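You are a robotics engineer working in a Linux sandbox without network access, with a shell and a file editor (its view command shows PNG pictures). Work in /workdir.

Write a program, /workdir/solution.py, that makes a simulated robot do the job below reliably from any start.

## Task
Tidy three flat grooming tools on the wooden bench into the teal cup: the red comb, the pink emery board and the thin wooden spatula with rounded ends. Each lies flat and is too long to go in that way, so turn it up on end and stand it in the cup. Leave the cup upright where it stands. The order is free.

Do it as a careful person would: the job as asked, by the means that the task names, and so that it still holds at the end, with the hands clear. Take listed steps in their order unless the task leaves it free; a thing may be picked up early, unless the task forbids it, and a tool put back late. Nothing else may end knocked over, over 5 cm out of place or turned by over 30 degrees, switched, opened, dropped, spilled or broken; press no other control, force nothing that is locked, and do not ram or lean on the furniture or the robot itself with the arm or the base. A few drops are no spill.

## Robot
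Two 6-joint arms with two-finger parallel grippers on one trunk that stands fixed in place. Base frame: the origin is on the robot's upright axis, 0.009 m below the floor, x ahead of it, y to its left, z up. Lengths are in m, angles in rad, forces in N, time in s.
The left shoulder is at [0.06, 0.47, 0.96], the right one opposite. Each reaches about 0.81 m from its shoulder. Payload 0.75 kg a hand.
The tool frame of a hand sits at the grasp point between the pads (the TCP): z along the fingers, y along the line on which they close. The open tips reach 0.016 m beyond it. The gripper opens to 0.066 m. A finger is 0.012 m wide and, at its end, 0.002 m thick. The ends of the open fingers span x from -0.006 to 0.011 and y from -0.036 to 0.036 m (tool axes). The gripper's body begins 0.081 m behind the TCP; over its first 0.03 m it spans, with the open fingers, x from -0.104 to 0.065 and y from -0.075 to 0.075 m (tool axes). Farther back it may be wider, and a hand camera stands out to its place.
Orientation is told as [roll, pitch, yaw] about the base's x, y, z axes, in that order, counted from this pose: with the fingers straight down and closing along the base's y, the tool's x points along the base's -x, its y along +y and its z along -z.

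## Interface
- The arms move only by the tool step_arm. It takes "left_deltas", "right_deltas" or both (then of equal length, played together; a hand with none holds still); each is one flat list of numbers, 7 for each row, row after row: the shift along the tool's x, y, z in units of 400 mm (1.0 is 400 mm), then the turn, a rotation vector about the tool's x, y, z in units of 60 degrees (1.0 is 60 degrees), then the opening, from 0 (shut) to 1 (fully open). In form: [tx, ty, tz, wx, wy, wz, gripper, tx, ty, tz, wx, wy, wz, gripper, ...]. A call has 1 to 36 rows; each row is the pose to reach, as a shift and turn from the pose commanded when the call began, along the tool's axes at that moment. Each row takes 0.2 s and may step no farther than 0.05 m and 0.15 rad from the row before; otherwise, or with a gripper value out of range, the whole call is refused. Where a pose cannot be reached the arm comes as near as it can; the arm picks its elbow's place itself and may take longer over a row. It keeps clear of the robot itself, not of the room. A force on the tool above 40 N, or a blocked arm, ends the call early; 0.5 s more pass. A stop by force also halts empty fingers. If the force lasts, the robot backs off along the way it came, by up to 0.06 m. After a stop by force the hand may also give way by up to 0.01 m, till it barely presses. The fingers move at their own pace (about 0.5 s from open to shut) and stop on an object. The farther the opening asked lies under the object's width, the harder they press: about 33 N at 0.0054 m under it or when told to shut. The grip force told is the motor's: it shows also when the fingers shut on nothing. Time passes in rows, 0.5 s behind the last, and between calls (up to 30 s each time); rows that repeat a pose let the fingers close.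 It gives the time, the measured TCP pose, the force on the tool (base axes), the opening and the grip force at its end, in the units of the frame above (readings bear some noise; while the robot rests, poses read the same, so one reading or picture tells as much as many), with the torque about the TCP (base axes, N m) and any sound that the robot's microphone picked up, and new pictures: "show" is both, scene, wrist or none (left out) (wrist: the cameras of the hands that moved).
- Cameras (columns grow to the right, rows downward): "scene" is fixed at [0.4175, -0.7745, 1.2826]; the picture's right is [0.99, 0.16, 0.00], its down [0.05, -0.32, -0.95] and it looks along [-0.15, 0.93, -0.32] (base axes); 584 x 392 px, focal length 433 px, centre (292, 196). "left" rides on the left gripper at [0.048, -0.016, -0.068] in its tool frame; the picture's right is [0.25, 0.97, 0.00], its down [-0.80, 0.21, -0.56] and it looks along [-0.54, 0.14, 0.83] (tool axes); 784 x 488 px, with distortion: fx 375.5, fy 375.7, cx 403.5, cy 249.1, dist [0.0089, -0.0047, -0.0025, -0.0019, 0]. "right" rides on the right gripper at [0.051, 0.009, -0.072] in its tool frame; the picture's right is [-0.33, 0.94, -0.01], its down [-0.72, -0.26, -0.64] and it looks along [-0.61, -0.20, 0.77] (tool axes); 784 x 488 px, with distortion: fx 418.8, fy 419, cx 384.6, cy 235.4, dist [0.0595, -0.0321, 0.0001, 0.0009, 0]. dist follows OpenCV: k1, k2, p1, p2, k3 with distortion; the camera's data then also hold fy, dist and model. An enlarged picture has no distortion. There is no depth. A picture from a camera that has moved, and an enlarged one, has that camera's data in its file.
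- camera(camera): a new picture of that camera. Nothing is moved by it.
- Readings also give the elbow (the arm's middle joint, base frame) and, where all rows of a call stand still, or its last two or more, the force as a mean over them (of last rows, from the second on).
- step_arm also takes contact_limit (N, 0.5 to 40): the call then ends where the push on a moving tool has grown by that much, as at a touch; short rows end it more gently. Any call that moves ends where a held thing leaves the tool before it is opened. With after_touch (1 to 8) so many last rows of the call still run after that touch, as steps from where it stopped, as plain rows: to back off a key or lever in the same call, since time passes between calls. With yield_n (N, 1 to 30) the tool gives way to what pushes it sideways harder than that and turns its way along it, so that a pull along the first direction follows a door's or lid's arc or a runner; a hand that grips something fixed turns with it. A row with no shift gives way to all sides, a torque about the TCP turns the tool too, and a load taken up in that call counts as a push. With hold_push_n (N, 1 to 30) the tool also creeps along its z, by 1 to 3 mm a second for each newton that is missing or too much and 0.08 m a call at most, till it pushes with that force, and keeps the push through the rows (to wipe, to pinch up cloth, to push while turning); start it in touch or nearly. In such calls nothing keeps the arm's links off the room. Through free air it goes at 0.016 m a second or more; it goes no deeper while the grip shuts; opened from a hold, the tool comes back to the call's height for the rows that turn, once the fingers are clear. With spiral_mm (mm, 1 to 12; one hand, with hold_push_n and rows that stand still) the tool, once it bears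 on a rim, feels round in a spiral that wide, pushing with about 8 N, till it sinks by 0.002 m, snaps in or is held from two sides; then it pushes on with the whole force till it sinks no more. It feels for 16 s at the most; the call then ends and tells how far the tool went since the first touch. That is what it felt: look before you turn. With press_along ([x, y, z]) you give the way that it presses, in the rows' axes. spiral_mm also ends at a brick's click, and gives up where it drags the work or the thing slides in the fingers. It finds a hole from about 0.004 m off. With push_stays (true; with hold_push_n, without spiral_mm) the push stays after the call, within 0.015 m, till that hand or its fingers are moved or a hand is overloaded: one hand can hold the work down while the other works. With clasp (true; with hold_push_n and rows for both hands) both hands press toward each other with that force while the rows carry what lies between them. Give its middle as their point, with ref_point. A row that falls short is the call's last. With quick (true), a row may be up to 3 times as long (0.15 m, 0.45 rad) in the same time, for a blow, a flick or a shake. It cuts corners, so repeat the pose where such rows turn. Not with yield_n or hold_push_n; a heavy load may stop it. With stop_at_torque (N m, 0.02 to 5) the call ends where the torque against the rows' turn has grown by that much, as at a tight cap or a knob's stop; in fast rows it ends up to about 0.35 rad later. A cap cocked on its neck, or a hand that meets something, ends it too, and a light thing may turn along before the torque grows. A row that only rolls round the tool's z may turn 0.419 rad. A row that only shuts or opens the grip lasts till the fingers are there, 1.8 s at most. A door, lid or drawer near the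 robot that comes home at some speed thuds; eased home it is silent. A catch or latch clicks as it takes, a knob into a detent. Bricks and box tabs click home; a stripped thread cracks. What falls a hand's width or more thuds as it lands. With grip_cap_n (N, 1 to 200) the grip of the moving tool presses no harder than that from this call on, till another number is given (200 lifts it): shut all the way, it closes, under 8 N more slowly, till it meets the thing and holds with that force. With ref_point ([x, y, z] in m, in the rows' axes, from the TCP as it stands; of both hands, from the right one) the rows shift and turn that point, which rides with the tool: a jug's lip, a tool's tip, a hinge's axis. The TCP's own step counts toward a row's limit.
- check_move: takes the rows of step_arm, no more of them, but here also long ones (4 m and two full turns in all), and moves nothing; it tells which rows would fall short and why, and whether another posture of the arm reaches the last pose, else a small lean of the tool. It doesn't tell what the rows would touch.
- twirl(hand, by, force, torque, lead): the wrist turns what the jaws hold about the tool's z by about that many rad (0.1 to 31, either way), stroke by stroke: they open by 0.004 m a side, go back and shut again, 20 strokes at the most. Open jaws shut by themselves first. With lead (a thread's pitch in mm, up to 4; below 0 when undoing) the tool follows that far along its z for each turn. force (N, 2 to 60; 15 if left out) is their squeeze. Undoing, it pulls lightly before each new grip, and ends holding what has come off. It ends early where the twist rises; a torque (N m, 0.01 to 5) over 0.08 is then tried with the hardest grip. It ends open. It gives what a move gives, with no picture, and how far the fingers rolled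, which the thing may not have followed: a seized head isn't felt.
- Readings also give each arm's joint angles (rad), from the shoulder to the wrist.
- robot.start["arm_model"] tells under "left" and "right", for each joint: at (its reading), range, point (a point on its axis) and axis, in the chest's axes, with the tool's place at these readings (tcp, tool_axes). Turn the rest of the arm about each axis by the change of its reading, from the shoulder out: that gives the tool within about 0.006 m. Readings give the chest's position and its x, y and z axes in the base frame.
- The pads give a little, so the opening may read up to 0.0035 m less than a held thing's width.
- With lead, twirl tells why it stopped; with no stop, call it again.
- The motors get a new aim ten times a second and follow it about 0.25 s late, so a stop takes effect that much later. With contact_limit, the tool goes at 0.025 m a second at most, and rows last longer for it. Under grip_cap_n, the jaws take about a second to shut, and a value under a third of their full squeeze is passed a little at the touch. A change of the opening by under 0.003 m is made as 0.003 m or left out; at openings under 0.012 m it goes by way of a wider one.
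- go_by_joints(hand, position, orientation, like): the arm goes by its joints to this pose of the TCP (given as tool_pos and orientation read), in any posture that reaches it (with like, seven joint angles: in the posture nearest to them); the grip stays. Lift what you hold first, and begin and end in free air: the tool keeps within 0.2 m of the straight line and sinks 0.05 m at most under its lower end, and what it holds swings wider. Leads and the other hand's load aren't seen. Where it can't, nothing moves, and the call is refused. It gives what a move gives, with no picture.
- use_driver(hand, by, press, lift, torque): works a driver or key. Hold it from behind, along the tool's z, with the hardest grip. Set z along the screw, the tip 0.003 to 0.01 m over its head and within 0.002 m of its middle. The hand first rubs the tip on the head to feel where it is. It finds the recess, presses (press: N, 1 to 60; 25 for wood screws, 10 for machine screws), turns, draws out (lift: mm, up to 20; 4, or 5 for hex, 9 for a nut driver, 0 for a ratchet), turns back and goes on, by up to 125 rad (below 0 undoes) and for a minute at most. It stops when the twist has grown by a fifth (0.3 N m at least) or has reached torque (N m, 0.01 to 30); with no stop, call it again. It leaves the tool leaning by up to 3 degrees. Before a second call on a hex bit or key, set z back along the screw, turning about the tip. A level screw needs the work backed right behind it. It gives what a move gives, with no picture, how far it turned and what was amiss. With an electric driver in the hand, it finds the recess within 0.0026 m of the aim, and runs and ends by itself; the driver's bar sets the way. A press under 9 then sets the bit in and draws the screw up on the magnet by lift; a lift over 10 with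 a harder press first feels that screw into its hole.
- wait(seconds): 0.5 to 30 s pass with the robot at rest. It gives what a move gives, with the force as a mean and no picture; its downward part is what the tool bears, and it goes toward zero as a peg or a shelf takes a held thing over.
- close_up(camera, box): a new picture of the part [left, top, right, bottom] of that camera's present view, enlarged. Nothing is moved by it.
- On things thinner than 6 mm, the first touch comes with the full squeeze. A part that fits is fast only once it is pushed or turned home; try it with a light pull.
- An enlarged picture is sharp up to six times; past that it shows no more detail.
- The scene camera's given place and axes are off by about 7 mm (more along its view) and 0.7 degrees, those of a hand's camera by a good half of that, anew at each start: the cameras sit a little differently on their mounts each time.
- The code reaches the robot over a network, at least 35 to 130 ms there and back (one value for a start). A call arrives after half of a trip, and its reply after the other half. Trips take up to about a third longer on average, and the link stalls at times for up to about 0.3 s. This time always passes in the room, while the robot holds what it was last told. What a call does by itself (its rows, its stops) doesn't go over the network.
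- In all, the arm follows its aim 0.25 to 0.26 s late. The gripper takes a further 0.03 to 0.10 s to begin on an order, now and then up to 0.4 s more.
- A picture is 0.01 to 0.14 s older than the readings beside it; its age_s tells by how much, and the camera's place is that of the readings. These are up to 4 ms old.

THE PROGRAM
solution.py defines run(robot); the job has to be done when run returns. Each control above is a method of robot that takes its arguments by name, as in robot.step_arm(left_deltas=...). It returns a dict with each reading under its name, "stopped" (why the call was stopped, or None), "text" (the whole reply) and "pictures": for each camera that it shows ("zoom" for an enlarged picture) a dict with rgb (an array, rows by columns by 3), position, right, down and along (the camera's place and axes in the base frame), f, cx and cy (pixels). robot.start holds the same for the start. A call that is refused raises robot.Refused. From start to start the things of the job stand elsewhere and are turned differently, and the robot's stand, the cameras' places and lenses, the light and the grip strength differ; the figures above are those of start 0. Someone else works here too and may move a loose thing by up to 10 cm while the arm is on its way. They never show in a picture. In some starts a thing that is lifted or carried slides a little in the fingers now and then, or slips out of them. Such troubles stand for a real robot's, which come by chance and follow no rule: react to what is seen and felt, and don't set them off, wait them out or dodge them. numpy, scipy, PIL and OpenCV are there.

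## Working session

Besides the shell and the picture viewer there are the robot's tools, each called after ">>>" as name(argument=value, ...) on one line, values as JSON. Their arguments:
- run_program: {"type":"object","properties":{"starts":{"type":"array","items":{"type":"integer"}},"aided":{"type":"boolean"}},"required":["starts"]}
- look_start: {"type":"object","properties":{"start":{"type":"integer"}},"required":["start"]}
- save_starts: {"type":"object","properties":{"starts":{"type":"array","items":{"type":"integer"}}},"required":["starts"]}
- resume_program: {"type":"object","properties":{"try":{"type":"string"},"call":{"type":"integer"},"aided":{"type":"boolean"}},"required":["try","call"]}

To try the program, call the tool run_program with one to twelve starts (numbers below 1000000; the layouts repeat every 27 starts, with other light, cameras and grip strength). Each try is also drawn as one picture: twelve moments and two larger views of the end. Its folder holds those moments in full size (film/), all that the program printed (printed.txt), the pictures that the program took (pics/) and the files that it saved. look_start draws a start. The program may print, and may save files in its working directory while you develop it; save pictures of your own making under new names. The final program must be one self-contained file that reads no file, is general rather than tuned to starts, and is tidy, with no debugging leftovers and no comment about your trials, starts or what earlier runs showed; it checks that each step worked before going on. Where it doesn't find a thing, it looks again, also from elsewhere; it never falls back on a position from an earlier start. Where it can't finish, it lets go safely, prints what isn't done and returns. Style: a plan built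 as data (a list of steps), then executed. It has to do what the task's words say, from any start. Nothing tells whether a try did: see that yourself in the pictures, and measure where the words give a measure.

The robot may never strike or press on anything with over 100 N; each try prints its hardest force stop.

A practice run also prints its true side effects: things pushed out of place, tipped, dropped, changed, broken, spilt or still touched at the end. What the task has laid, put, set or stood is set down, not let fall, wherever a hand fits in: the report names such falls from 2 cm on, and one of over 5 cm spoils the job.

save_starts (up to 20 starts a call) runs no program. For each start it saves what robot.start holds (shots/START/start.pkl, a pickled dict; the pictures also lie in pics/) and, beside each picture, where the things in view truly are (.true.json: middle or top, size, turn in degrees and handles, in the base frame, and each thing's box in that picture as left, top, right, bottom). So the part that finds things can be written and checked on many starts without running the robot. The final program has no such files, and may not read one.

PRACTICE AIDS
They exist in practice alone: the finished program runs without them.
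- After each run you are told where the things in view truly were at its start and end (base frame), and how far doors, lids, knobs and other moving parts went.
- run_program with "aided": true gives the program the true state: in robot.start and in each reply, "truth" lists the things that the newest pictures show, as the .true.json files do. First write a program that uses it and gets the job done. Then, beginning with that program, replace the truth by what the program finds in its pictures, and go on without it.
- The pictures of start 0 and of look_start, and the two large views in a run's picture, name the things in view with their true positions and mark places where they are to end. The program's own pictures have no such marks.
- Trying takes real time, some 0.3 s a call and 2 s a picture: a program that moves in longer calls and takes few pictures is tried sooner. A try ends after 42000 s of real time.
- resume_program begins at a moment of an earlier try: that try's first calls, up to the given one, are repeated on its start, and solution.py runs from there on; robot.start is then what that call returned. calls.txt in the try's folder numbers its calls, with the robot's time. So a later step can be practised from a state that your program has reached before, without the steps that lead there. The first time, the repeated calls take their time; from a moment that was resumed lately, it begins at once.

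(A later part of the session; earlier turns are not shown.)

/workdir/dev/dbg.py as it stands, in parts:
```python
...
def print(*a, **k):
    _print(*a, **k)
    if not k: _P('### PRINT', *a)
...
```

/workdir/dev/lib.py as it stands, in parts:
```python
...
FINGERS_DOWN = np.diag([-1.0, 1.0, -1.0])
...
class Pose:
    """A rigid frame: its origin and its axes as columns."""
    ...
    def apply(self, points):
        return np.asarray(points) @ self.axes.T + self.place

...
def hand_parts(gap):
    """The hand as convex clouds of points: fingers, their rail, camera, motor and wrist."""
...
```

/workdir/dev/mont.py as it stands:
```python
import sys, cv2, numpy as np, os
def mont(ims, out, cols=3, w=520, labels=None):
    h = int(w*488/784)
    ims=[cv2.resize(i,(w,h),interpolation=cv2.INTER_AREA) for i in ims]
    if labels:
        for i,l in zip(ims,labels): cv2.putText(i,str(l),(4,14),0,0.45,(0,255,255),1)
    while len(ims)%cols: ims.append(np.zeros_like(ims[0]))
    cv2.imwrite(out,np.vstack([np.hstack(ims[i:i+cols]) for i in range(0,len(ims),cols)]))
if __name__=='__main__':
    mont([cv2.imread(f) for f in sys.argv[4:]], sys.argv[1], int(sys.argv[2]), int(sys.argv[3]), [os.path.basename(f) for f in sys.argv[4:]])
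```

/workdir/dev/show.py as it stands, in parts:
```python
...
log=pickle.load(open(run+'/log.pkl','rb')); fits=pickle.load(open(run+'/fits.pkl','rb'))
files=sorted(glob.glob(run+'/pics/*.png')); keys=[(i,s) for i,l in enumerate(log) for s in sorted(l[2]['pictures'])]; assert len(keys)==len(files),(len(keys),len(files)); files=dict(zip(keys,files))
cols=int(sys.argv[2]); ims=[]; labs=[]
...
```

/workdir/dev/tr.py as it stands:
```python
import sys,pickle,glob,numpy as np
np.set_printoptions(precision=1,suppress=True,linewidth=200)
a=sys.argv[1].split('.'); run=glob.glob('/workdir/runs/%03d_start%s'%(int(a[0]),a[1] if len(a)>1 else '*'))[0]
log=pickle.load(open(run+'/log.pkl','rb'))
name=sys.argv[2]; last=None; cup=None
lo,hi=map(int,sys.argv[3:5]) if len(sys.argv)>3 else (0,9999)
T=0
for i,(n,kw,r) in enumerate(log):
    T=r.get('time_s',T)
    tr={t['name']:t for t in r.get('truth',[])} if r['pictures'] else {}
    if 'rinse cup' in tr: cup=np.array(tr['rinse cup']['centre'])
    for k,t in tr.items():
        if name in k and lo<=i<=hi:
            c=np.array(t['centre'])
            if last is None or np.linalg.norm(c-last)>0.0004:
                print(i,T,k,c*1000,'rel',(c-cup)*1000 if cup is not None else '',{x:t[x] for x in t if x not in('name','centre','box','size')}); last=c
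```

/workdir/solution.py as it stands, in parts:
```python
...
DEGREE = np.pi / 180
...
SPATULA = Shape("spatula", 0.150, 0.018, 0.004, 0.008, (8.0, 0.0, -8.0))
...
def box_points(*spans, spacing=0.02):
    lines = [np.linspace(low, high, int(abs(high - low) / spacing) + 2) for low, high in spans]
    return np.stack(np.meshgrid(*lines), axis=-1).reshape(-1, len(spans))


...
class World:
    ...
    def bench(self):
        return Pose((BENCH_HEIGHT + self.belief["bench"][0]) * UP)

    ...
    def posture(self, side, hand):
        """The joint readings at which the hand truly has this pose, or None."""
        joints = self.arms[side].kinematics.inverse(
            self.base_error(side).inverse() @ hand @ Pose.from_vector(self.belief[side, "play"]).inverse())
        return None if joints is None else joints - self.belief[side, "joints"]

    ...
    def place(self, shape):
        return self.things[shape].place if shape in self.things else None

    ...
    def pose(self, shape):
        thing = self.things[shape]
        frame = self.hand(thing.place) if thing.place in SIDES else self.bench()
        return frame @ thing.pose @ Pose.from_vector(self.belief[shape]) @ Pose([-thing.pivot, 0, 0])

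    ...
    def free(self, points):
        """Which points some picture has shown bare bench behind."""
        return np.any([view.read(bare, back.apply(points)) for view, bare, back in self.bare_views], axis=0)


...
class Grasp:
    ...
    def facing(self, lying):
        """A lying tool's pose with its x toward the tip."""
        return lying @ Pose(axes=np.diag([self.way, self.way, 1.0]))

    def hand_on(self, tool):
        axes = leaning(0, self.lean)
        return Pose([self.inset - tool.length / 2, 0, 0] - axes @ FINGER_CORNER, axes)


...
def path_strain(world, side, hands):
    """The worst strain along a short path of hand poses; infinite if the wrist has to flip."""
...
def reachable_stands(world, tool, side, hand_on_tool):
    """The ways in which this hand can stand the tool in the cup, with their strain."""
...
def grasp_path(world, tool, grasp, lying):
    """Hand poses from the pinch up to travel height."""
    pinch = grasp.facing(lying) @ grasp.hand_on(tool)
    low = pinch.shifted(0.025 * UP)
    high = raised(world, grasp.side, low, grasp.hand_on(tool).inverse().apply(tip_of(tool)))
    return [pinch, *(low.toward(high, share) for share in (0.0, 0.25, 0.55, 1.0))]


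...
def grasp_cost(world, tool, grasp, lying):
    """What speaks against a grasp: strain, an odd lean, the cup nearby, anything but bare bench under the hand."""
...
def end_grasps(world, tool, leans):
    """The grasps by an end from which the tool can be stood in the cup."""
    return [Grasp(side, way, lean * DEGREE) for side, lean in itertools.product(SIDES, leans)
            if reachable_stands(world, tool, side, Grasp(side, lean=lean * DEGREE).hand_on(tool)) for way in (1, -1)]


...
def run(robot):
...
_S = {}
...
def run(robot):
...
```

>>> run_program(starts=[37,39,5,6,8,11], aided=true)

```text
start 37: the program ran to its end; ended at 322 s after 220 calls; force stops 0; side effects: none; picture: runs/010_start37/film.png
truly, at the start (base frame, m): wide comb middle [0.343, 0.289, 0.862], turned -154.0 degrees; rinse cup middle [0.418, 0.1, 0.909], turned -62.0 degrees; emery board middle [0.466, -0.046, 0.862], turned -112.0 degrees; wooden spatula middle [0.433, -0.145, 0.861], turned 64.0 degrees; nail swatch stick middle [0.564, 0.174, 0.866], turned -77.0 degrees; gel brush middle [0.575, 0.037, 0.865], turned -46.0 degrees; vitamin tablet middle [0.605, -0.11, 0.867], turned -91.0 degrees; vitamin tablet middle [0.609, -0.148, 0.867], turned -87.0 degrees; pill dish middle [0.615, -0.128, 0.865], turned -86.0 degrees
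truly, at the end (base frame, m): wide comb middle [0.427, 0.119, 0.943], turned -113.0 degrees; rinse cup middle [0.416, 0.101, 0.909], turned -62.0 degrees; emery board middle [0.421, 0.076, 0.937], turned -171.0 degrees; wooden spatula middle [0.392, 0.096, 0.937], turned 104.0 degrees
truly, parts that move: retainer case lid turns from 0 (shut) to 115 (open) degrees: -0 at the start, -0 to -0 on the way, -0 at the end; morning monday lid turns from 0 (shut) to 120 (open) degrees: -0 at the start, -0 to -0 on the way, -0 at the end; morning tuesday lid turns from 0 (shut) to 120 (open) degrees: -0 at the start, -0 to -0 on the way, -0 at the end; morning wednesday lid turns from 0 (shut) to 120 (open) degrees: -0 at the start, -0 to -0 on the way, -0 at the end; morning friday lid turns from 0 (shut) to 120 (open) degrees: -0 at the start, -0 to -0 on the way, -0 at the end; morning saturday lid turns from 0 (shut) to 120 (open) degrees: -0 at the start, -0 to -0 on the way, -0 at the end; morning thursday lid turns from 0 (shut) to 120 (open) degrees: -0 at the start, -0 to -0 on the way, -0 at the end; morning sunday lid turns from 0 (shut) to 120 (open) degrees: -0 at the start, -0 to -0 on the way, -0 at the end
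Setback in pinch (comb): the fingers came down beside the place
All three tools stand in the cup.

start 39: the program ran to its end; ended at 314 s after 208 calls; force stops 0; side effects: none; picture: runs/010_start39/film.png
truly, at the start (base frame, m): wide comb middle [0.513, 0.215, 0.856], turned 75.0 degrees; rinse cup middle [0.325, 0.045, 0.904], turned 66.0 degrees; emery board middle [0.488, 0.034, 0.856], turned -104.0 degrees; wooden spatula middle [0.402, -0.134, 0.856], turned 140.0 degrees; nail swatch stick middle [0.562, 0.181, 0.861], turned -104.0 degrees; vitamin tablet middle [0.58, -0.075, 0.861], turned -92.0 degrees; vitamin tablet middle [0.582, -0.113, 0.861], turned -88.0 degrees; retainer case lid middle [0.594, -0.203, 0.883], turned to -0.0 degrees (shut 0.0, open 115.0); pill dish middle [0.589, -0.093, 0.859], turned -87.0 degrees; gel brush middle [0.581, 0.044, 0.86], turned -87.0 degrees; retainer case middle [0.595, -0.203, 0.867], turned -87.0 degrees; vitamin tablet middle [0.607, -0.112, 0.861], turned -81.0 degrees; vitamin tablet middle [0.605, -0.074, 0.861], turned -81.0 degrees
truly, at the end (base frame, m): wide comb middle [0.304, 0.039, 0.937], turned 15.0 degrees; rinse cup middle [0.325, 0.044, 0.904], turned 65.0 degrees; emery board middle [0.338, 0.065, 0.933], turned -30.0 degrees; wooden spatula middle [0.338, 0.021, 0.932], turned 27.0 degrees; hand wash pump middle [0.615, -0.422, 1.002], slid to -0.0 (shut 0.0, open 0.013)
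truly, parts that move: retainer case lid turns from 0 (shut) to 115 (open) degrees: -0 at the start, -0 to -0 on the way, -0 at the end; hand wash pump slides from 0 (shut) to 13 (open) mm: -0 at the start, -0 to -0 on the way, -0 at the end; morning monday lid turns from 0 (shut) to 120 (open) degrees: -0 at the start, -0 to -0 on the way, -0 at the end; nail lamp start button slides from 0 (shut) to 3 (open) mm: -0 at the start, -0 to -0 on the way, -0 at the end; roller heater switch turns from 0 (shut) to 20 (open) degrees: 0 at the start, 0 to 0 on the way, 0 at the end; morning tuesday lid turns from 0 (shut) to 120 (open) degrees: -0 at the start, -0 to -0 on the way, -0 at the end; batteries drawer slides from 0 (shut) to 320 (open) mm: 0 at the start, 0 to 0 on the way, 0 at the end; morning wednesday lid turns from 0 (shut) to 120 (open) degrees: -0 at the start, -0 to -0 on the way, -0 at the end
All three tools stand in the cup.

start 5: the program ran to its end; ended at 246 s after 181 calls; force stops 0; side effects: none; picture: runs/010_start5/film.png
truly, at the start (base frame, m): wide comb middle [0.354, 0.317, 0.853], turned -119.0 degrees; rinse cup middle [0.358, 0.127, 0.901], turned 161.0 degrees; emery board middle [0.403, 0.007, 0.853], turned -65.0 degrees; wooden spatula middle [0.498, -0.167, 0.853], turned 171.0 degrees; gel brush middle [0.565, 0.017, 0.857], turned -123.0 degrees; nail swatch stick middle [0.584, 0.23, 0.857], turned -74.0 degrees; vitamin tablet middle [0.615, -0.082, 0.858], turned -92.0 degrees; vitamin tablet middle [0.618, -0.118, 0.858], turned -88.0 degrees; hair roller middle [0.621, 0.336, 0.879], turned -87.0 degrees; pill dish middle [0.624, -0.099, 0.857], turned -87.0 degrees
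truly, at the end (base frame, m): wide comb middle [0.379, 0.135, 0.933], turned -156.0 degrees; rinse cup middle [0.36, 0.126, 0.901], turned 161.0 degrees; emery board middle [0.335, 0.128, 0.929], turned 89.0 degrees; wooden spatula middle [0.361, 0.102, 0.929], turned 7.0 degrees
truly, parts that move: roller heater switch turns from 0 (shut) to 20 (open) degrees: 0 at the start, 0 to 0 on the way, 0 at the end; retainer case lid turns from 0 (shut) to 115 (open) degrees: -0 at the start, -0 to -0 on the way, -0 at the end; morning monday lid turns from 0 (shut) to 120 (open) degrees: -0 at the start, -0 to -0 on the way, -0 at the end; morning tuesday lid turns from 0 (shut) to 120 (open) degrees: -0 at the start, -0 to -0 on the way, -0 at the end; batteries drawer slides from 0 (shut) to 320 (open) mm: 0 at the start, 0 to 0 on the way, 0 at the end; hand wash pump slides from 0 (shut) to 13 (open) mm: -0 at the start, -0 to -0 on the way, -0 at the end; morning saturday lid turns from 0 (shut) to 120 (open) degrees: -0 at the start, -0 to -0 on the way, -0 at the end; morning friday lid turns from 0 (shut) to 120 (open) degrees: -0 at the start, -0 to -0 on the way, -0 at the end
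All three tools stand in the cup.

start 6: the program ran to its end; ended at 304 s after 198 calls; force stops 0; side effects: none; picture: runs/010_start6/film.png
truly, at the start (base frame, m): wide comb middle [0.431, 0.248, 0.855], turned 33.0 degrees; rinse cup middle [0.413, 0.061, 0.903], turned -87.0 degrees; emery board middle [0.458, -0.078, 0.855], turned 93.0 degrees; wooden spatula middle [0.394, -0.207, 0.855], turned 9.0 degrees; vitamin tablet middle [0.619, -0.111, 0.86], turned -90.0 degrees
truly, at the end (base frame, m): wide comb middle [0.424, 0.081, 0.935], turned 61.0 degrees; rinse cup middle [0.415, 0.062, 0.903], turned -87.0 degrees; emery board middle [0.419, 0.038, 0.931], turned 9.0 degrees; wooden spatula middle [0.389, 0.061, 0.931], turned 93.0 degrees
truly, parts that move: roller heater switch turns from 0 (shut) to 20 (open) degrees: 0 at the start, 0 to 0 on the way, 0 at the end; roller heater lid turns from 0 (shut) to 95 (open) degrees: -0 at the start, -0 to -0 on the way, -0 at the end; morning monday lid turns from 0 (shut) to 120 (open) degrees: -0 at the start, -0 to -0 on the way, -0 at the end; morning tuesday lid turns from 0 (shut) to 120 (open) degrees: -0 at the start, -0 to -0 on the way, -0 at the end; retainer case lid turns from 0 (shut) to 115 (open) degrees: -0 at the start, -0 to -0 on the way, -0 at the end; morning wednesday lid turns from 0 (shut) to 120 (open) degrees: -0 at the start, -0 to -0 on the way, -0 at the end; morning thursday lid turns from 0 (shut) to 120 (open) degrees: -0 at the start, -0 to -0 on the way, -0 at the end; batteries drawer slides from 0 (shut) to 320 (open) mm: 0 at the start, 0 to 0 on the way, 0 at the end
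Setback in approach (spatula): the spatula is not to be seen
All three tools stand in the cup.

start 8: the program ran to its end; ended at 320 s after 225 calls; force stops 0; side effects: none; picture: runs/010_start8/film.png
truly, at the start (base frame, m): wide comb middle [0.33, 0.238, 0.858], turned 85.0 degrees; rinse cup middle [0.47, -0.01, 0.905], turned -163.0 degrees; emery board middle [0.309, -0.041, 0.858], turned 168.0 degrees; wooden spatula middle [0.272, -0.238, 0.857], turned 156.0 degrees; vitamin tablet middle [0.526, -0.191, 0.863], turned -98.0 degrees; vitamin tablet middle [0.525, -0.224, 0.863], turned -94.0 degrees; pill dish middle [0.533, -0.207, 0.862], turned -93.0 degrees; retainer case lid middle [0.527, -0.317, 0.884], turned to -0.0 degrees (shut 0.0, open 115.0); vitamin tablet middle [0.548, -0.192, 0.863], turned -86.0 degrees; vitamin tablet middle [0.547, -0.226, 0.863], turned -87.0 degrees; gel brush middle [0.53, -0.055, 0.861], turned -108.0 degrees; retainer case middle [0.527, -0.317, 0.868], turned -93.0 degrees; nail swatch stick middle [0.535, 0.095, 0.862], turned -83.0 degrees; morning tuesday lid middle [0.61, -0.196, 0.881], turned to -0.0 degrees (shut 0.0, open 120.0); morning monday lid middle [0.612, -0.164, 0.881], turned to -0.0 degrees (shut 0.0, open 120.0); morning wednesday lid middle [0.609, -0.228, 0.881], turned to -0.0 degrees (shut 0.0, open 120.0)
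truly, at the end (base frame, m): wide comb middle [0.475, 0.011, 0.938], turned -95.0 degrees; rinse cup middle [0.472, -0.01, 0.905], turned -162.0 degrees; emery board middle [0.449, -0.019, 0.934], turned 105.0 degrees; wooden spatula middle [0.479, -0.034, 0.933], turned -165.0 degrees; retainer case lid middle [0.527, -0.317, 0.884], turned to -0.0 degrees (shut 0.0, open 115.0); hand wash pump middle [0.525, -0.537, 1.003], slid to -0.0 (shut 0.0, open 0.013); retainer case middle [0.527, -0.317, 0.868], turned -93.0 degrees; vitamin tablet middle [0.525, -0.227, 0.863], turned -93.0 degrees; vitamin tablet middle [0.526, -0.194, 0.863], turned -97.0 degrees; pill dish middle [0.532, -0.21, 0.862], turned -92.0 degrees; vitamin tablet middle [0.547, -0.228, 0.863], turned -86.0 degrees; vitamin tablet middle [0.548, -0.194, 0.863], turned -86.0 degrees; hair roller middle [0.573, 0.227, 0.885], turned -93.0 degrees
truly, parts that move: retainer case lid turns from 0 (shut) to 115 (open) degrees: -0 at the start, -0 to -0 on the way, -0 at the end; morning tuesday lid turns from 0 (shut) to 120 (open) degrees: -0 at the start, -0 to -0 on the way, -0 at the end; morning monday lid turns from 0 (shut) to 120 (open) degrees: -0 at the start, -0 to -0 on the way, -0 at the end; morning wednesday lid turns from 0 (shut) to 120 (open) degrees: -0 at the start, -0 to -0 on the way, -0 at the end; morning thursday lid turns from 0 (shut) to 120 (open) degrees: -0 at the start, -0 to -0 on the way, -0 at the end; hand wash pump slides from 0 (shut) to 13 (open) mm: -0 at the start, -0 to -0 on the way, -0 at the end; roller heater switch turns from 0 (shut) to 20 (open) degrees: 0 at the start, 0 to 0 on the way, 0 at the end; nail lamp start button slides from 0 (shut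) to 3 (open) mm: -0 at the start, -0 to -0 on the way, -0 at the end
Setback in lift (emery board): the left arm stopped: stopped in row 5 (left hand): the held thing left the tool; the commanded pose is now the measured one
Setback in lift (emery board): the left arm stopped: stopped in row 5 (left hand): the held thing left the tool; the commanded pose is now the measured one
All three tools stand in the cup.

start 11: the program ran to its end; ended at 450 s after 313 calls; force stops 0; side effects: none; picture: runs/010_start11/film.png
truly, at the start (base frame, m): wide comb middle [0.472, 0.11, 0.868], turned 175.0 degrees; rinse cup middle [0.407, -0.097, 0.915], turned -150.0 degrees; emery board middle [0.493, -0.126, 0.868], turned -10.0 degrees; wooden spatula middle [0.386, -0.253, 0.867], turned -76.0 degrees; vitamin tablet middle [0.559, -0.197, 0.872], turned -101.0 degrees; vitamin tablet middle [0.556, -0.235, 0.872], turned -97.0 degrees; retainer case lid middle [0.554, -0.325, 0.893], turned to -0.0 degrees (shut 0.0, open 115.0); pill dish middle [0.566, -0.216, 0.871], turned -96.0 degrees; vitamin tablet middle [0.585, -0.199, 0.872], turned -90.0 degrees; vitamin tablet middle [0.581, -0.238, 0.872], turned -90.0 degrees; retainer case middle [0.554, -0.325, 0.877], turned -96.0 degrees; gel brush middle [0.58, -0.079, 0.871], turned -96.0 degrees; nail swatch stick middle [0.599, 0.062, 0.872], turned -96.0 degrees; morning tuesday lid middle [0.644, -0.21, 0.89], turned to -0.0 degrees (shut 0.0, open 120.0); morning wednesday lid middle [0.64, -0.242, 0.89], turned to -0.0 degrees (shut 0.0, open 120.0); morning monday lid middle [0.647, -0.179, 0.89], turned to -0.0 degrees (shut 0.0, open 120.0)
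truly, at the end (base frame, m): wide comb middle [0.411, -0.076, 0.948], turned 82.0 degrees; rinse cup middle [0.409, -0.096, 0.915], turned -149.0 degrees; emery board middle [0.423, -0.119, 0.944], turned -150.0 degrees; wooden spatula middle [0.388, -0.108, 0.943], turned 118.0 degrees; hand wash pump middle [0.54, -0.545, 1.013], slid to -0.0 (shut 0.0, open 0.013); retainer case lid middle [0.554, -0.325, 0.893], turned to -0.0 degrees (shut 0.0, open 115.0); retainer case middle [0.554, -0.325, 0.877], turned -96.0 degrees; vitamin tablet middle [0.556, -0.235, 0.872], turned -97.0 degrees
truly, parts that move: retainer case lid turns from 0 (shut) to 115 (open) degrees: -0 at the start, -0 to -0 on the way, -0 at the end; morning tuesday lid turns from 0 (shut) to 120 (open) degrees: -0 at the start, -0 to -0 on the way, -0 at the end; morning wednesday lid turns from 0 (shut) to 120 (open) degrees: -0 at the start, -0 to -0 on the way, -0 at the end; morning monday lid turns from 0 (shut) to 120 (open) degrees: -0 at the start, -0 to -0 on the way, -0 at the end; morning thursday lid turns from 0 (shut) to 120 (open) degrees: -0 at the start, -0 to -0 on the way, -0 at the end; hand wash pump slides from 0 (shut) to 13 (open) mm: -0 at the start, -0 to -0 on the way, -0 at the end; roller heater switch turns from 0 (shut) to 20 (open) degrees: 0 at the start, 0 to 0 on the way, 0 at the end; morning friday lid turns from 0 (shut) to 120 (open) degrees: -0 at the start, -0 to -0 on the way, -0 at the end
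Setback in approach (emery board): the emery board is not to be seen
Setback in lower (spatula): it is not to be seen in the fingers
Setback in lower (spatula): its tip did not reach the cup's floor
Setback in lower (spatula): its tip did not reach the cup's floor
All three tools stand in the cup.
```

```bash
cd /workdir && for s in 37 6 8; do echo == $s; grep -B6 'Setback' runs/010_start$s/dbg.txt | cut -c1-150; done; python3 dev/tr.py 10.8 'pill dish' | cut -c1-100;  python3 dev/tr.py 10.37 'comb' 0 30| cut -c1-140; python3 dev/tr.py 10.6 'spatula' 0 140| cut -c1-140; echo == 11; grep -B6 'Setback in appr' runs/010_start11/dbg.txt | cut -c1-150;  python3 dev/tr.py 10.11 'emery' 0 100| cut -c1-140; sed -n '/LIFT spatula/,$p' runs/010_start11/dbg.txt | cut -c1-190 | head -75
```

```text
== 37
28   look l ['cu', 'co'] co n40 s0.90 u0.6[0.8] 
31   look l ['co'] co n89 s0.87 u1.2 
33   look l ['co'] co n111 s0.90 u0.9 
34 PINCH comb t 62.0
39   feel True [-1.3 -1.9 -2.  -0.7  0. ] Fz [ 4.8  6.2  6.1 10.7 14.1]
40   look l ['co'] co n160 s0.82 u4.5[0.7 0.7] 
40 ### PRINT Setback in pinch (comb): the fingers came down beside the place
== 6
118 APPROACH spatula t 177.1
122   look r ['sp'] sp n46 s1.00 u1.3 
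124   look r ['sp'] sp n109 s0.96 u1.3 
126   lose spatula
126   look r [] sp n138 s0.00 u0.0[0.] 
126   lose spatula
126 ### PRINT Setback in approach (spatula): the spatula is not to be seen
== 8
74   look l ['em', 'sp'] em n160 s1.00 u1.1 
74   touch at 0.10067743948460883 bench 0.8552502400910681
74   at [-51.    1.3  -0.1] rot [-0.1 -0.7  0.2] q [ 0.9  0.5  0.   1.6  0.5  0.8 -1.2]
75   gap 0.017
75 LIFT emery board t 106.6
76 !! step_arm stopped in row 5 (left hand): the held thing left the tool; the commanded pose is now the measured one ['stopped in row 5 (left hand): 
76 ### PRINT Setback in lift (emery board): the left arm stopped: stopped in row 5 (left hand): the held thing left the tool; the commanded pose is no
--
97   look l ['em', 'sp'] em n160 s1.00 u0.4 
97   touch at 0.3880516597064565 bench 0.8552506576004664
97   at [-50.9  -0.    0.2] rot [-0.4 -0.3  0. ] q [ 0.9  0.5  0.   1.6  0.5  0.8 -1.1]
98   gap 0.017
98 LIFT emery board t 138.2
99 !! step_arm stopped in row 5 (left hand): the held thing left the tool; the commanded pose is now the measured one ['stopped in row 5 (left hand): 
99 ### PRINT Setback in lift (emery board): the left arm stopped: stopped in row 5 (left hand): the held thing left the tool; the commanded pose is no
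0 0.0 pill dish [ 533. -207.  862.] rel [  63. -197.  -43.] {'yaw': -93.0, 'tilt': 0, 'foot_top_z': 
218 304.3 pill dish [ 532. -210.  862.] rel [  60. -200.  -43.] {'yaw': -92.0, 'tilt': 0, 'foot_top_
0 0.0 wide comb [343. 289. 862.] rel [-75. 189. -47.] {'yaw': -154.0, 'tilt': 0, 'foot_top_z': [0.859, 0.864]}
0 0.0 wooden spatula [ 394. -207.  855.] rel [ -19. -268.  -48.] {'yaw': 9.0, 'tilt': 0, 'foot_top_z': [0.853, 0.857]}
126 194.3 wooden spatula [ 467. -261.  855.] rel [  53. -322.  -48.] {'yaw': 8.0, 'tilt': 0, 'foot_top_z': [0.853, 0.857]}
== 11
59   grasp ()  right lean 27 inset 0.023 cost 0.59 at [ 49.8 -12.   86.4]
59 APPROACH emery board t 80.5
62   look r ['cu', 'co', 'em'] cu n100 s0.77 u1.7 | em n49 s1.00 u1.3 
65   look r ['em'] em n121 s1.00 u0.9 
67   look r [] em n160 s0.64 u10.9[0. 0.] 
67   lose emery board
67 ### PRINT Setback in approach (emery board): the emery board is not to be seen
0 0.0 emery board [ 493. -126.  868.] rel [ 86. -29. -47.] {'yaw': -10.0, 'tilt': 0, 'foot_top_z': [0.865, 0.87]}
67 93.7 emery board [ 499. -185.  868.] rel [ 91. -87. -47.] {'yaw': -11.0, 'tilt': 0, 'foot_top_z': [0.865, 0.87]}
73 106.2 emery board [ 500. -194.  868.] rel [ 92. -96. -47.] {'yaw': -11.0, 'tilt': 0, 'foot_top_z': [0.865, 0.87]}
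92 132.8 emery board [ 499. -191.  900.] rel [ 91. -93. -15.] {'yaw': -10.0, 'tilt': 0, 'foot_top_z': [0.897, 0.903]}
97 147.2 emery board [ 417. -110. 1126.] rel [  9. -12. 211.] {'yaw': -159.0, 'tilt': 104, 'foot_top_z': [1.053, 1.2]}
148 LIFT spatula t 213.6
150   look r ['sp'] sp^ n92 s0.97 u1.2  Esp[3.  1.2 2.6] t3/1
150    in hand [ 0.6 -0.  -0.4  1.1 -2.4  1.4] tip [  53.4 -128.9   41. ] F [  1.3   1.3 -10.2]
151 CARRY spatula t 217.9
155   look l ['cu', 'co', 'em', 'sp'] sp^ n140 s0.90 u1.4[0.8 1. ]  Esp[ 1.9 -1.   0.4] t79/102
155   stand az 20 way -1 stretch 0 aside -0.006 q [ 1.1 -0.1  0.   1.9 -1.6  0.8 -1.5] watch yaw -88
155 LOWER spatula t 230.2
156   look r ['cu', 'co', 'sp', 'em'] sp^ n95 s0.93 u1.4 | ?em* n92 s0.76 u2.3[0.7]  Esp[ 2.6 -0.2  0.1] t79/102
157   look l ['cu', 'co', 'sp'] em* n69 s0.01 u0.2[0.] | sp^ n144 s0.91 u1.2  Esp[ 2.2 -0.4  0.6] t79/102
157    in hand [ 0.7 -0.1 -1.4  3.   2.4  0.5] tip [ -0.4  -5.5 186.4] F [-1.3 -1.   4. ]
160   look r ['cu', 'co', 'em', 'sp'] sp^ n74 s0.84 u0.6[0.7 1. ]  Esp[ 2.3 -0.4  1.7] t83/97
161   look l ['cu', 'co', 'sp'] em* n69 s0.01 u0.3[0.] | sp^ n141 s0.96 u1.1[0.8 1. ]  Esp[ 2.4 -0.4  1.5] t83/97
161    in hand [ 0.  -0.2 -1.1  4.4  2.6  0.8] tip [ -8.8 -12.2 186.4] F [-1.5 -8.1 -0.8]
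164   look l ['cu', 'co', 'sp'] em* n70 s0.03 u0.3[0.] | sp^ n119 s1.00 u1.8  Esp[ 2.2 -0.9  1.3] t84/97
164    in hand [ 0.4 -0.1 -1.2  5.9  1.8  0.8] tip [-10.4 -11.  115.1] F [-0.8  1.1  4.7]
167   look l ['cu', 'co', 'sp'] em* n68 s0.00 u0.2[0.] | sp^ n96 s1.00 u1.5  Esp[ 2.7 -1.4  0.6] t83/98
167    in hand [ 0.  -0.1 -1.2  7.3  1.7  0.8] tip [ -9.1 -11.6  85.5] F [ 0.8 -0.3  6.1]
181   feel True [-1.8 -2.4 -2.3 -1.8 -1.8 -2.3 -2.7 -0.6 -3.4 -1.2  0.  -0.1] Fz [6.9 6.6 6.7 7.1 6.9 6.4 5.9 7.3 5.8 8.  8.1 8.9]
182   look l ['cu', 'co', 'em'] em* n43 s0.79 u2.3[0.1]  Esp[ 2.9 -1.8  0.3] t82/98
183   look l ['cu', 'co', 'em'] em* n35 s0.74 u1.0[0.3]  Esp[ 3.  -2.1  0.2] t82/98
183 ### PRINT Setback in lower (spatula): it is not to be seen in the fingers
183 BACK_OUT spatula t 257.6
187 LOCATE spatula t 264.9
187 CARRY spatula t 264.9
193   look l ['cu', 'co', 'em', 'sp'] em* n77 s0.82 u3.1[0.2] | sp^ n146 s0.84 u1.4  Esp[ 0.2 -0.   1.5] t80/99
193   stand az 110 way -1 stretch 0 aside 0.000 q [0.4 0.5 0.  1.  1.3 1.7 1.5] watch yaw -28
193 LOWER spatula t 286.4
194   look r ['cu', 'sp', 'co'] em* n112 s0.00 u0.4[0. 0.] | sp^ n90 s1.00 u1.0 | ?co* n63 s0.76 u1.0[0.7]  Esp[0.6 1.3 0.1] t81/99
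195   look l ['cu', 'em', 'sp', 'co'] co* n66 s0.33 u2.6[0.] | sp^ n147 s0.84 u1.0 | ?co* n91 s0.97 u1.3  Esp[0.3 0.8 0.8] t82/99
195    in hand [ 3.9 -0.3 -2.2  1.   3.1  0.1] tip [ -1.6  -7.4 184. ] F [-19.3  -4.8  -6.8]
198   look r ['cu', 'co', 'sp'] co* n33 s0.64 u2.1[0.] | em* n99 s0.05 u0.5[0. 0.] | sp^ n87 s1.00 u0.6 | ?em* n117 s0.70 u1.0[0.9 0.8]  Esp[-0.4  0.9  1. ] t83/97
199   look l ['cu', 'co', 'em', 'sp'] sp^ n147 s0.84 u0.6  Esp[-0.4  0.3  1.2] t83/97
199    in hand [ 4.2 -0.4 -2.4  1.9  3.   0.4] tip [  5.  -13.4 185.1] F [ 9.6  4.1 -0.5]
202   look l ['cu', 'co', 'em', 'sp'] em* n79 s0.76 u2.0[0.1] | sp^ n120 s0.79 u0.7  Esp[ 0.2 -0.   1.4] t83/97
202    in hand [ 2.9 -0.4 -2.2  1.7  2.8  0.4] tip [  5.2 -12.9 116.3] F [3.2 1.3 5. ]
204   look l ['cu', 'co', 'em', 'sp'] em* n80 s0.71 u1.3[0.] | sp^ n96 s0.80 u0.5  Esp[ 0.9 -1.1  2.3] t84/97
204    in hand [ 2.8 -0.4 -1.9  1.6  2.3  0.4] tip [  7.6 -13.3  87.1] F [1.9 0.9 5.1]
208   feel True [-0.5 -0.2] Fz [ 9.3 10.3]
209   look l ['cu', 'co', 'em', 'sp'] em* n81 s0.75 u1.9[0.] | sp^ n39 s1.00 u0.5  Esp[ 1.5 -0.5  2.6] t81/99
209    in hand [ 2.5 -0.5 -1.7  1.5  3.5  0.4] tip [ 7.  -7.  30.9] F [ 3.4 -0.7 10.3]
209 ### PRINT Setback in lower (spatula): its tip did not reach the cup's floor
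209 BACK_OUT spatula t 303.1
213 LOCATE spatula t 309.6
213 CARRY spatula t 309.6
217   look l ['cu', 'co', 'sp'] em* n82 s0.00 u0.0[0.] | sp^ n146 s0.91 u0.9[1.  0.6]  Esp[1.9 0.4 2. ] t83/97
217   stand az 80 way -1 stretch 0 aside -0.006 q [ 0.4 -0.   0.   1.7  1.3  1.   1.6] watch yaw -59
217 LOWER spatula t 318.7
218   look r ['cu', 'sp', 'em'] em* n114 s0.01 u1.3[0.  0.2] | sp^ n84 s0.87 u1.3[0.9 0. ] | ?co* n63 s0.73 u3.9[0.5 1. ] | ?em* n64 s0.98 u0.8  Esp[ 1.3  1.6 -0.2] t81/97
219   look l ['cu', 'co', 'sp'] em* n79 s0.54 u1.5[0.] | sp^ n144 s0.90 u1.3[1.  0.6]  Esp[1.9 0.4 1.1] t82/97
219    in hand [ 6.2 -0.  -1.1  2.3  4.4  0.3] tip [  4.7 -11.4 185.2] F [15.   3.5  3.4]
224   look r ['cu', 'co', 'em', 'sp'] sp^ n83 s0.87 u0.6[0.9 0. ]  Esp[0.7 1.9 0.9] t83/96
225   look l ['cu', 'co', 'sp'] em* n79 s0.48 u1.3[0.] | sp^ n144 s0.93 u1.1  Esp[1.2 1.  1.2] t83/96
225    in hand [ 6.2 -0.1 -1.2  2.2  4.5  0.3] tip [  4.6 -14.4 186.2] F [11.3  5.7  1.7]
227   look l ['cu', 'co', 'sp'] sp^ n138 s0.75 u0.7[1.  0.8]  Esp[ 1.3 -0.4  2.4] t83/96
227    in hand [ 5.5 -0.1 -0.9  2.4  4.3  0.5] tip [  5.1 -16.  116.4] F [-1.  -0.5  5. ]
229   look l ['cu', 'co', 'sp'] sp^ n132 s0.89 u0.9  Esp[0.6 0.7 1.9] t83/96
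229    in hand [ 4.4 -0.1 -1.   2.9  4.4  0. ] tip [  3.4 -13.3  87. ] F [-0.2  2.   4.8]
232   feel True [-0.1  0. ] Fz [13.2 14.1]
233   look l ['cu', 'co', 'sp'] sp^ n96 s0.92 u0.8  Esp[ 0.8 -0.2  2.1] t81/99
233    in hand [ 3.3 -0.  -0.8  3.2  4.3 -0.1] tip [ 8.8 -9.1 37.6] F [-1.2 -0.2 14.1]
233 ### PRINT Setback in lower (spatula): its tip did not reach the cup's floor
233 BACK_OUT spatula t 335.7
237 LAY_DOWN spatula t 342.4
247   feel True [-1.9 -2.2 -1.6 -1.3  0. ] Fz [ 7.7  6.8  7.   9.5 12.4]
248   gap 0.041
250   look r ['sp'] sp n160 s1.00 u1.2 
251 LOCATE spatula t 366.2
251 CHOOSE spatula t 366.2
251   grasp ()  right lean 19 inset 0.023 cost 0.16 at [ 40.2 -24.6  86.3]
251 APPROACH spatula t 366.2
252   look r ['cu', 'co', 'em', 'sp'] sp n80 s0.97 u1.4 
254   look r ['sp'] sp n133 s1.00 u1.3 
256   look r ['sp'] sp n160 s0.99 u0.9 
257 PINCH spatula t 373.7
262   feel True [-2.  -1.2 -2.2 -2.4 -0.2] Fz [ 6.8  7.   7.   7.  11.9]
```

```bash
cd /workdir && python3 dev/tr.py 10.11 'emery' 120 400| cut -c1-140;python3 dev/tr.py 10.11 'comb' 120 400| cut -c1-140; python3 dev/show.py 10.11 3 156 157 182 194 195 209 218 229 233
```

```text
124 175.1 emery board [ 421. -116.  944.] rel [ 13. -19.  29.] {'yaw': -160.0, 'tilt': 98, 'foot_top_z': [0.869, 1.018]}
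128 180.2 emery board [ 422. -117.  944.] rel [ 14. -20.  29.] {'yaw': -158.0, 'tilt': 99, 'foot_top_z': [0.869, 1.018]}
209 303.1 emery board [ 421. -118.  943.] rel [ 13. -21.  28.] {'yaw': -152.0, 'tilt': 99, 'foot_top_z': [0.869, 1.018]}
217 318.7 emery board [ 420. -118.  943.] rel [ 12. -21.  28.] {'yaw': -152.0, 'tilt': 100, 'foot_top_z': [0.869, 1.018]}
233 335.7 emery board [ 423. -119.  944.] rel [ 15. -22.  29.] {'yaw': -150.0, 'tilt': 95, 'foot_top_z': [0.868, 1.019]}
250 363.5 emery board [ 422. -119.  944.] rel [ 14. -22.  29.] {'yaw': -150.0, 'tilt': 96, 'foot_top_z': [0.869, 1.019]}
306 434.3 emery board [ 423. -119.  944.] rel [ 14. -23.  29.] {'yaw': -150.0, 'tilt': 96, 'foot_top_z': [0.869, 1.019]}
124 175.1 wide comb [410. -76. 948.] rel [ 2. 21. 33.] {'yaw': 83.0, 'tilt': 100, 'foot_top_z': [0.869, 1.028]}
182 257.6 wide comb [411. -75. 948.] rel [ 3. 22. 33.] {'yaw': 83.0, 'tilt': 100, 'foot_top_z': [0.869, 1.028]}
233 335.7 wide comb [411. -76. 948.] rel [ 3. 21. 33.] {'yaw': 82.0, 'tilt': 100, 'foot_top_z': [0.869, 1.027]}
```

View /workdir/pics/a.png

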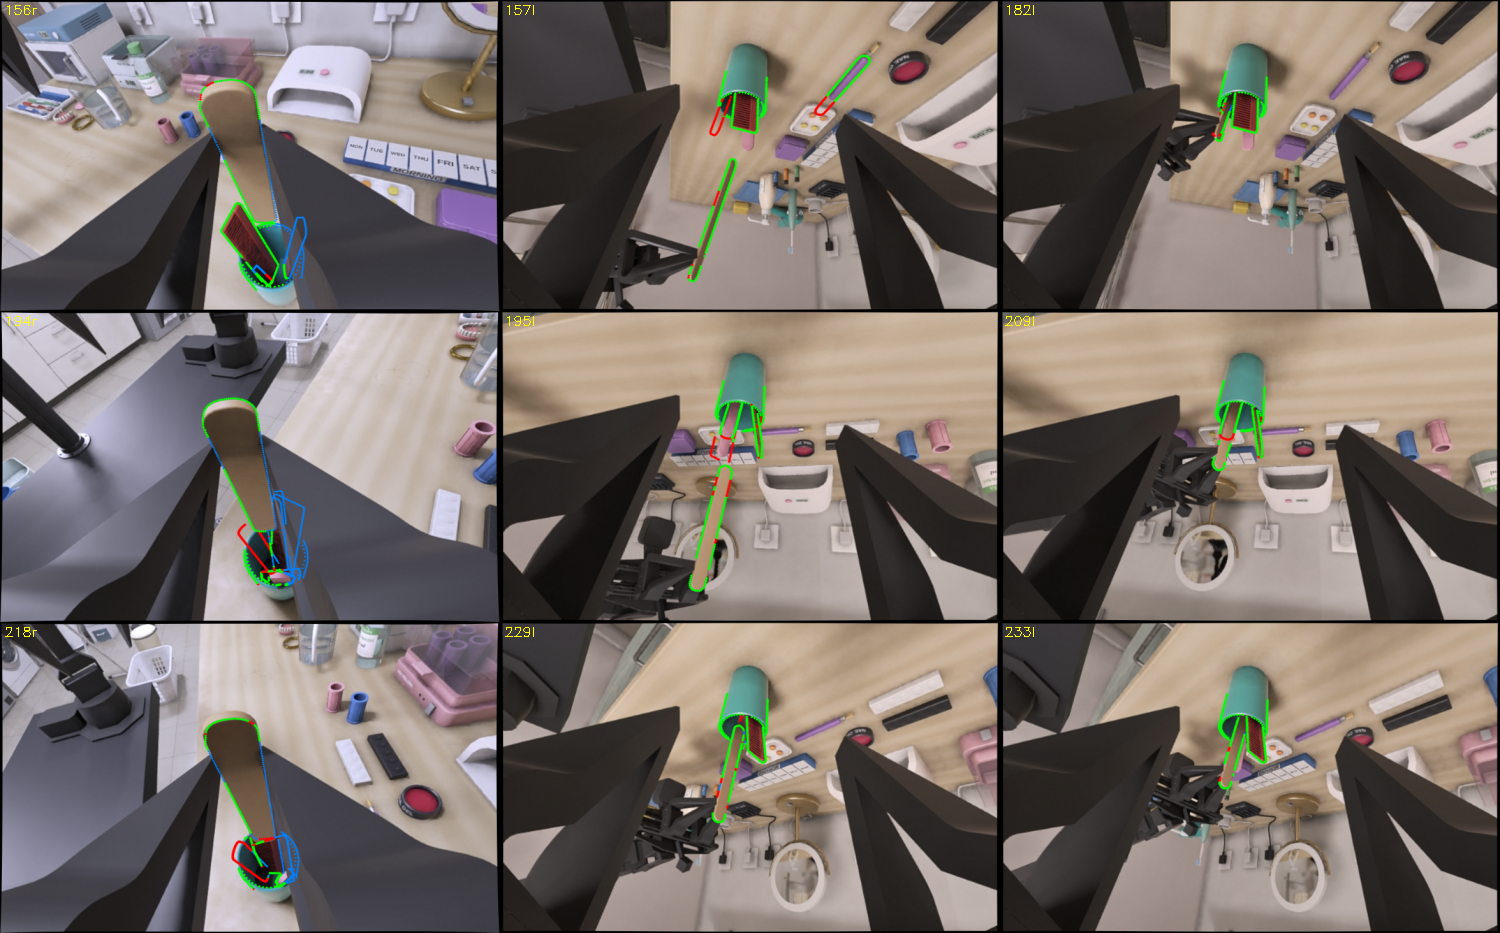

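```bash
cd /workdir && grep 'stand az\|grasp (' runs/010_start8/dbg.txt | cut -c1-150; cat > dev/low.py <<'E'
import pickle,numpy as np,sys,glob
sys.path.insert(0,'/workdir/dev')
from lib import *
np.set_printoptions(precision=3,suppress=True,linewidth=200)
log=pickle.load(open('runs/010_start8/log.pkl','rb'))
last=None
for i,(n,kw,r) in enumerate(log):
    for t in r.get('truth',[]) if r['pictures'] else []:
        if t['name']=='pill dish': print(i,r.get('time_s'),t['centre'],end='; ')
    s='right' if 'right_deltas' in kw else 'left' if 'left_deltas' in kw else None
    if not s: continue
    P=Pose(r[s+'_tool_pos'],Rotation.from_euler('xyz',r[s+'_orientation']).as_matrix()@FINGERS_DOWN).apply(np.vstack(hand_parts(r[s+'_finger_gap'])))
    d=np.linalg.norm(P-[.533,-.207,.862],axis=1).min()
    if d<0.09: print('NEAR',i,s,round(d,3))
    if r['stopped']: print('\n',r['text'][:900])
E
python3 dev/low.py; ls runs/010_start8 runs/010_start8/film
```

```text
6   grasp ()  left lean 27 inset 0.023 cost 0.00 at [32.6 23.8 85.4]
28   stand az -90 way -1 stretch 0 aside 0.000 q [0.5 0.4 0.  1.  1.1 1.1 1.9] watch yaw 50
59   grasp ()  left lean 27 inset 0.023 cost 0.10 at [30.6 -4.2 85.5]
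83   grasp ()  left lean 27 inset 0.023 cost 0.10 at [31.  -3.6 85.5]
106   grasp ()  left lean 27 inset 0.023 cost 0.13 at [31.  -3.5 85.5]
133   stand az 10 way -1 stretch 30 aside -0.006 q [ 1.4  0.8  0.   0.9 -1.7  1.6 -1.5] watch yaw 82
163   grasp ()  right lean 12 inset 0.023 cost 2.77 at [ 26.9 -23.7  85.5]
187   stand az 100 way -1 stretch 0 aside -0.006 q [0.5 0.6 0.  1.  1.4 1.3 1.6] watch yaw -34
0 0.0 [0.533, -0.207, 0.862]; 5 None [0.533, -0.207, 0.862]; 6 None [0.533, -0.207, 0.862]; 28 None [0.533, -0.207, 0.862]; 29 None [0.533, -0.207, 0.862]; 30 None [0.533, -0.207, 0.862]; 33 None [0.533, -0.207, 0.862]; 34 None [0.533, -0.207, 0.862]; 36 None [0.533, -0.207, 0.862]; 40 None [0.533, -0.207, 0.862]; 52 None [0.533, -0.207, 0.862]; 56 None [0.533, -0.207, 0.862]; 59 None [0.533, -0.207, 0.862]; 62 None [0.533, -0.207, 0.862]; 64 None [0.533, -0.207, 0.862]; 66 None [0.533, -0.207, 0.862]; 74 None [0.533, -0.207, 0.862]; 
 time_s: 108.6
left_tool_pos: [0.321, 0.0065, 0.9072]
left_orientation: [0.0, -0.506, -1.756]
left_force: [-0.8, -0.2, 1.0]
left_torque: [-0.02, -0.17, 0.01]
left_finger_gap: 0.0
left_grasp_force: 19.2
left_joint angles: [0.923, 0.461, 0.0, 1.522, 0.49, 0.864, -1.1]
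left_elbow: [0.173, 0.3211, 1.2019]
right_tool_pos: [0.2704, -0.2793, 1.2017]
right_orientation: [-0.028, -0.119, 0.564]
right_force: [-0.6, -2.7, -4.2]
right_torque: [0.29, -0.21, 0.08]
right_finger_gap: 0.0659
right_grasp_force: 0.1
right_joint angles: [0.773, -0.218, 0.0, 1.325, -0.056, 1.923, 0.188]
right_elbow: [0.055, -0.475, 1.2661]
left joints allow a turn about the tool's z of: [1.92, -4.014]
chest position: [-0.0002, -0.0, 0.96]
chest axes: [[1.0, 0.0, 0.0], [0.0, 1.0, 0.0], [0.0, 0.0, 1.0]]
stopped in row 5 (left hand): the held thing left the tool; the commanded pose is now the measured one
83 None [0.533, -0.207, 0.862]; 85 None [0.533, -0.207, 0.862]; 87 None [0.533, -0.207, 0.862]; 89 None [0.533, -0.207, 0.862]; 97 None [0.533, -0.207, 0.862]; 
 time_s: 140.0
left_tool_pos: [0.3197, 0.0093, 0.9066]
left_orientation: [-0.005, -0.504, -1.736]
left_force: [1.0, -1.6, -1.4]
left_torque: [-0.01, -0.23, 0.09]
left_finger_gap: 0.0
left_grasp_force: 18.9
left_joint angles: [0.923, 0.452, 0.0, 1.538, 0.487, 0.855, -1.084]
left_elbow: [0.1712, 0.323, 1.204]
right_tool_pos: [0.2704, -0.2792, 1.2017]
right_orientation: [-0.03, -0.119, 0.564]
right_force: [-0.7, -2.0, -3.8]
right_torque: [0.31, -0.18, 0.08]
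right_finger_gap: 0.0659
right_grasp_force: 0.0
right_joint angles: [0.773, -0.218, 0.0, 1.325, -0.056, 1.923, 0.188]
right_elbow: [0.055, -0.475, 1.2661]
left joints allow a turn about the tool's z of: [1.92, -4.014]
chest position: [-0.0002, -0.0, 0.96]
chest axes: [[1.0, 0.0, 0.0], [0.0, 1.0, 0.0], [0.0, 0.0, 1.0]]
stopped in row 5 (left hand): the held thing left the tool; the commanded pose is now the measured one
106 None [0.533, -0.207, 0.862]; 108 None [0.533, -0.207, 0.862]; 110 None [0.533, -0.207, 0.862]; 113 None [0.533, -0.207, 0.862]; 121 None [0.533, -0.207, 0.862]; 124 None [0.533, -0.207, 0.862]; 129 None [0.533, -0.207, 0.862]; 133 None [0.533, -0.207, 0.862]; 134 None [0.533, -0.207, 0.862]; 135 None [0.533, -0.207, 0.862]; 138 None [0.533, -0.207, 0.862]; 139 None [0.533, -0.207, 0.862]; 141 None [0.533, -0.207, 0.862]; 144 None [0.533, -0.207, 0.862]; 157 None [0.533, -0.207, 0.862]; 161 None [0.533, -0.207, 0.862]; 163 None [0.533, -0.207, 0.862]; 168 None [0.533, -0.207, 0.862]; 172 None [0.533, -0.207, 0.862]; 176 None [0.533, -0.207, 0.862]; 180 None [0.533, -0.207, 0.862]; 183 None [0.533, -0.207, 0.862]; 187 None [0.533, -0.207, 0.862]; 188 None [0.533, -0.207, 0.862]; 189 None [0.533, -0.207, 0.862]; 194 None [0.533, -0.207, 0.862]; 195 None [0.533, -0.207, 0.862]; 200 None [0.533, -0.207, 0.862]; 205 None [0.533, -0.207, 0.862]; NEAR 206 right 0.087
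NEAR 207 right 0.087
NEAR 208 right 0.086
NEAR 209 right 0.032
NEAR 210 right 0.03
NEAR 211 right 0.029
NEAR 212 right 0.028
NEAR 213 right 0.028
214 None [0.533, -0.207, 0.862]; NEAR 215 right 0.024
NEAR 216 right 0.024
NEAR 217 right 0.065
218 None [0.532, -0.21, 0.862]; 221 None [0.532, -0.21, 0.862]; 224 None [0.532, -0.21, 0.862]; 225 None [0.532, -0.21, 0.862]; runs/010_start8:
calls.txt
dbg.txt
film
film.png
fits.pkl
log.pkl
pics
printed.txt
solution.py

runs/010_start8/film:
00_0s.png
01_20s.png
02_42s.png
03_67s.png
04_89s.png
05_107s.png
06_131s.png
07_155s.png
08_182s.png
09_232s.png
10_275s.png
11_320s.png
```

```bash
cd /workdir && cat > dev/replay.py <<'E'
import sys,pickle,glob,cv2,numpy as np,importlib.util,os,tempfile
class Done(Exception): pass
class Replay:
    class Refused(Exception): pass
    def __init__(s,run,upto):
        s.log=pickle.load(open(run+'/log.pkl','rb')); s.i=0; s.upto=upto
        files=iter(sorted(glob.glob(run+'/pics/*.png')))
        for l in s.log:
            for k in sorted(l[2]['pictures']): l[2]['pictures'][k]['rgb']=cv2.imread(next(files))[...,::-1]
        s.start=s.log[0][2]
    def __getattr__(s,name):
        def f(**kw):
            s.i+=1
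            if s.i>s.upto or s.i>=len(s.log): raise Done
            if s.log[s.i][0]!=name: print('diverged at',s.i,name,s.log[s.i][0]); raise Done
            return s.log[s.i][2]
        return f
def replay(spec,upto,code=None):
    a=spec.split('.'); run=glob.glob('/workdir/runs/%03d_start%s'%(int(a[0]),a[1]))[0]
    sp=importlib.util.spec_from_file_location('sol',code or run+'/solution.py'); m=importlib.util.module_from_spec(sp); sys.modules['sol']=m; sp.loader.exec_module(m)
    os.makedirs('/tmp/rp',exist_ok=True); os.chdir('/tmp/rp')
    try: m.run(Replay(run,upto))
    except Done: pass
    os.chdir('/workdir')
    return m,m._S['job']
E
cat > dev/r1.py <<'E'
from replay import *
m,j=replay('10.8',163); globals().update(vars(m)); w=j.world; tool=SPATULA
np.set_printoptions(precision=2)
for g in end_grasps(w,tool,(12,19,27,35)):
    lying=w.pose(tool); q=w.posture(g.side,g.facing(lying)@g.hand_on(tool))
    c=grasp_cost(w,tool,g,lying)
    path=grasp_path(w,tool,g,lying)
    print(g.side,g.way,round(g.lean/DEGREE),'%.2f'%c,'strain %.2f'%path_strain(w,g.side,path),q,'stand %.2f'%min(reachable_stands(w,tool,g.side,g.hand_on(tool)).values()))
X=box_points((0.1,0.7),(-.5,.5),spacing=0.004); nx=len(np.unique(X[:,0]))
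ims=[np.uint8(w.free(np.c_[X,np.full(len(X),w.bench().place[2]+h)]).reshape(-1,nx).T[::-1,::-1])*255 for h in (0,0.03,0.06)]
cv2.imwrite('pics/a.png',cv2.resize(np.hstack(ims),None,fx=2,fy=2))
E
python3 dev/r1.py
```

```text
Setback in lift (emery board): the left arm stopped: stopped in row 5 (left hand): the held thing left the tool; the commanded pose is now the measured one
Setback in lift (emery board): the left arm stopped: stopped in row 5 (left hand): the held thing left the tool; the commanded pose is now the measured one
left 1 12 inf strain inf None stand 0.00
left -1 12 inf strain inf None stand 0.00
left 1 19 inf strain inf None stand 0.00
left -1 19 inf strain inf None stand 0.00
left 1 27 inf strain inf None stand 0.00
left -1 27 inf strain inf None stand 0.00
left 1 35 inf strain inf None stand 0.00
left -1 35 inf strain inf None stand 0.00
right 1 12 6.63 strain 0.00 [ 0.75 -0.18  0.    2.49  0.1   0.61 -0.48] stand 0.00
right -1 12 2.77 strain 1.62 [ 0.93  0.3   0.    1.85 -0.08  1.17  2.97] stand 0.00
right 1 19 6.61 strain 0.19 [ 0.7  -0.24  0.    2.57  0.25  0.49 -0.66] stand 0.00
right -1 19 inf strain inf [ 0.94  0.38  0.    1.74 -0.11  1.32  2.98] stand 0.00
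right 1 27 7.30 strain 0.72 [ 0.63 -0.29  0.    2.67  0.57  0.38 -1.01] stand 0.00
right -1 27 inf strain inf [ 0.95  0.48  0.    1.62 -0.13  1.48  3.  ] stand 0.00
right 1 35 7.95 strain 1.09 [ 0.54 -0.31  0.    2.76  1.08  0.35 -1.57] stand 0.00
right -1 35 inf strain inf [ 0.97  0.58  0.    1.51 -0.14  1.64  3.01] stand 0.00
```

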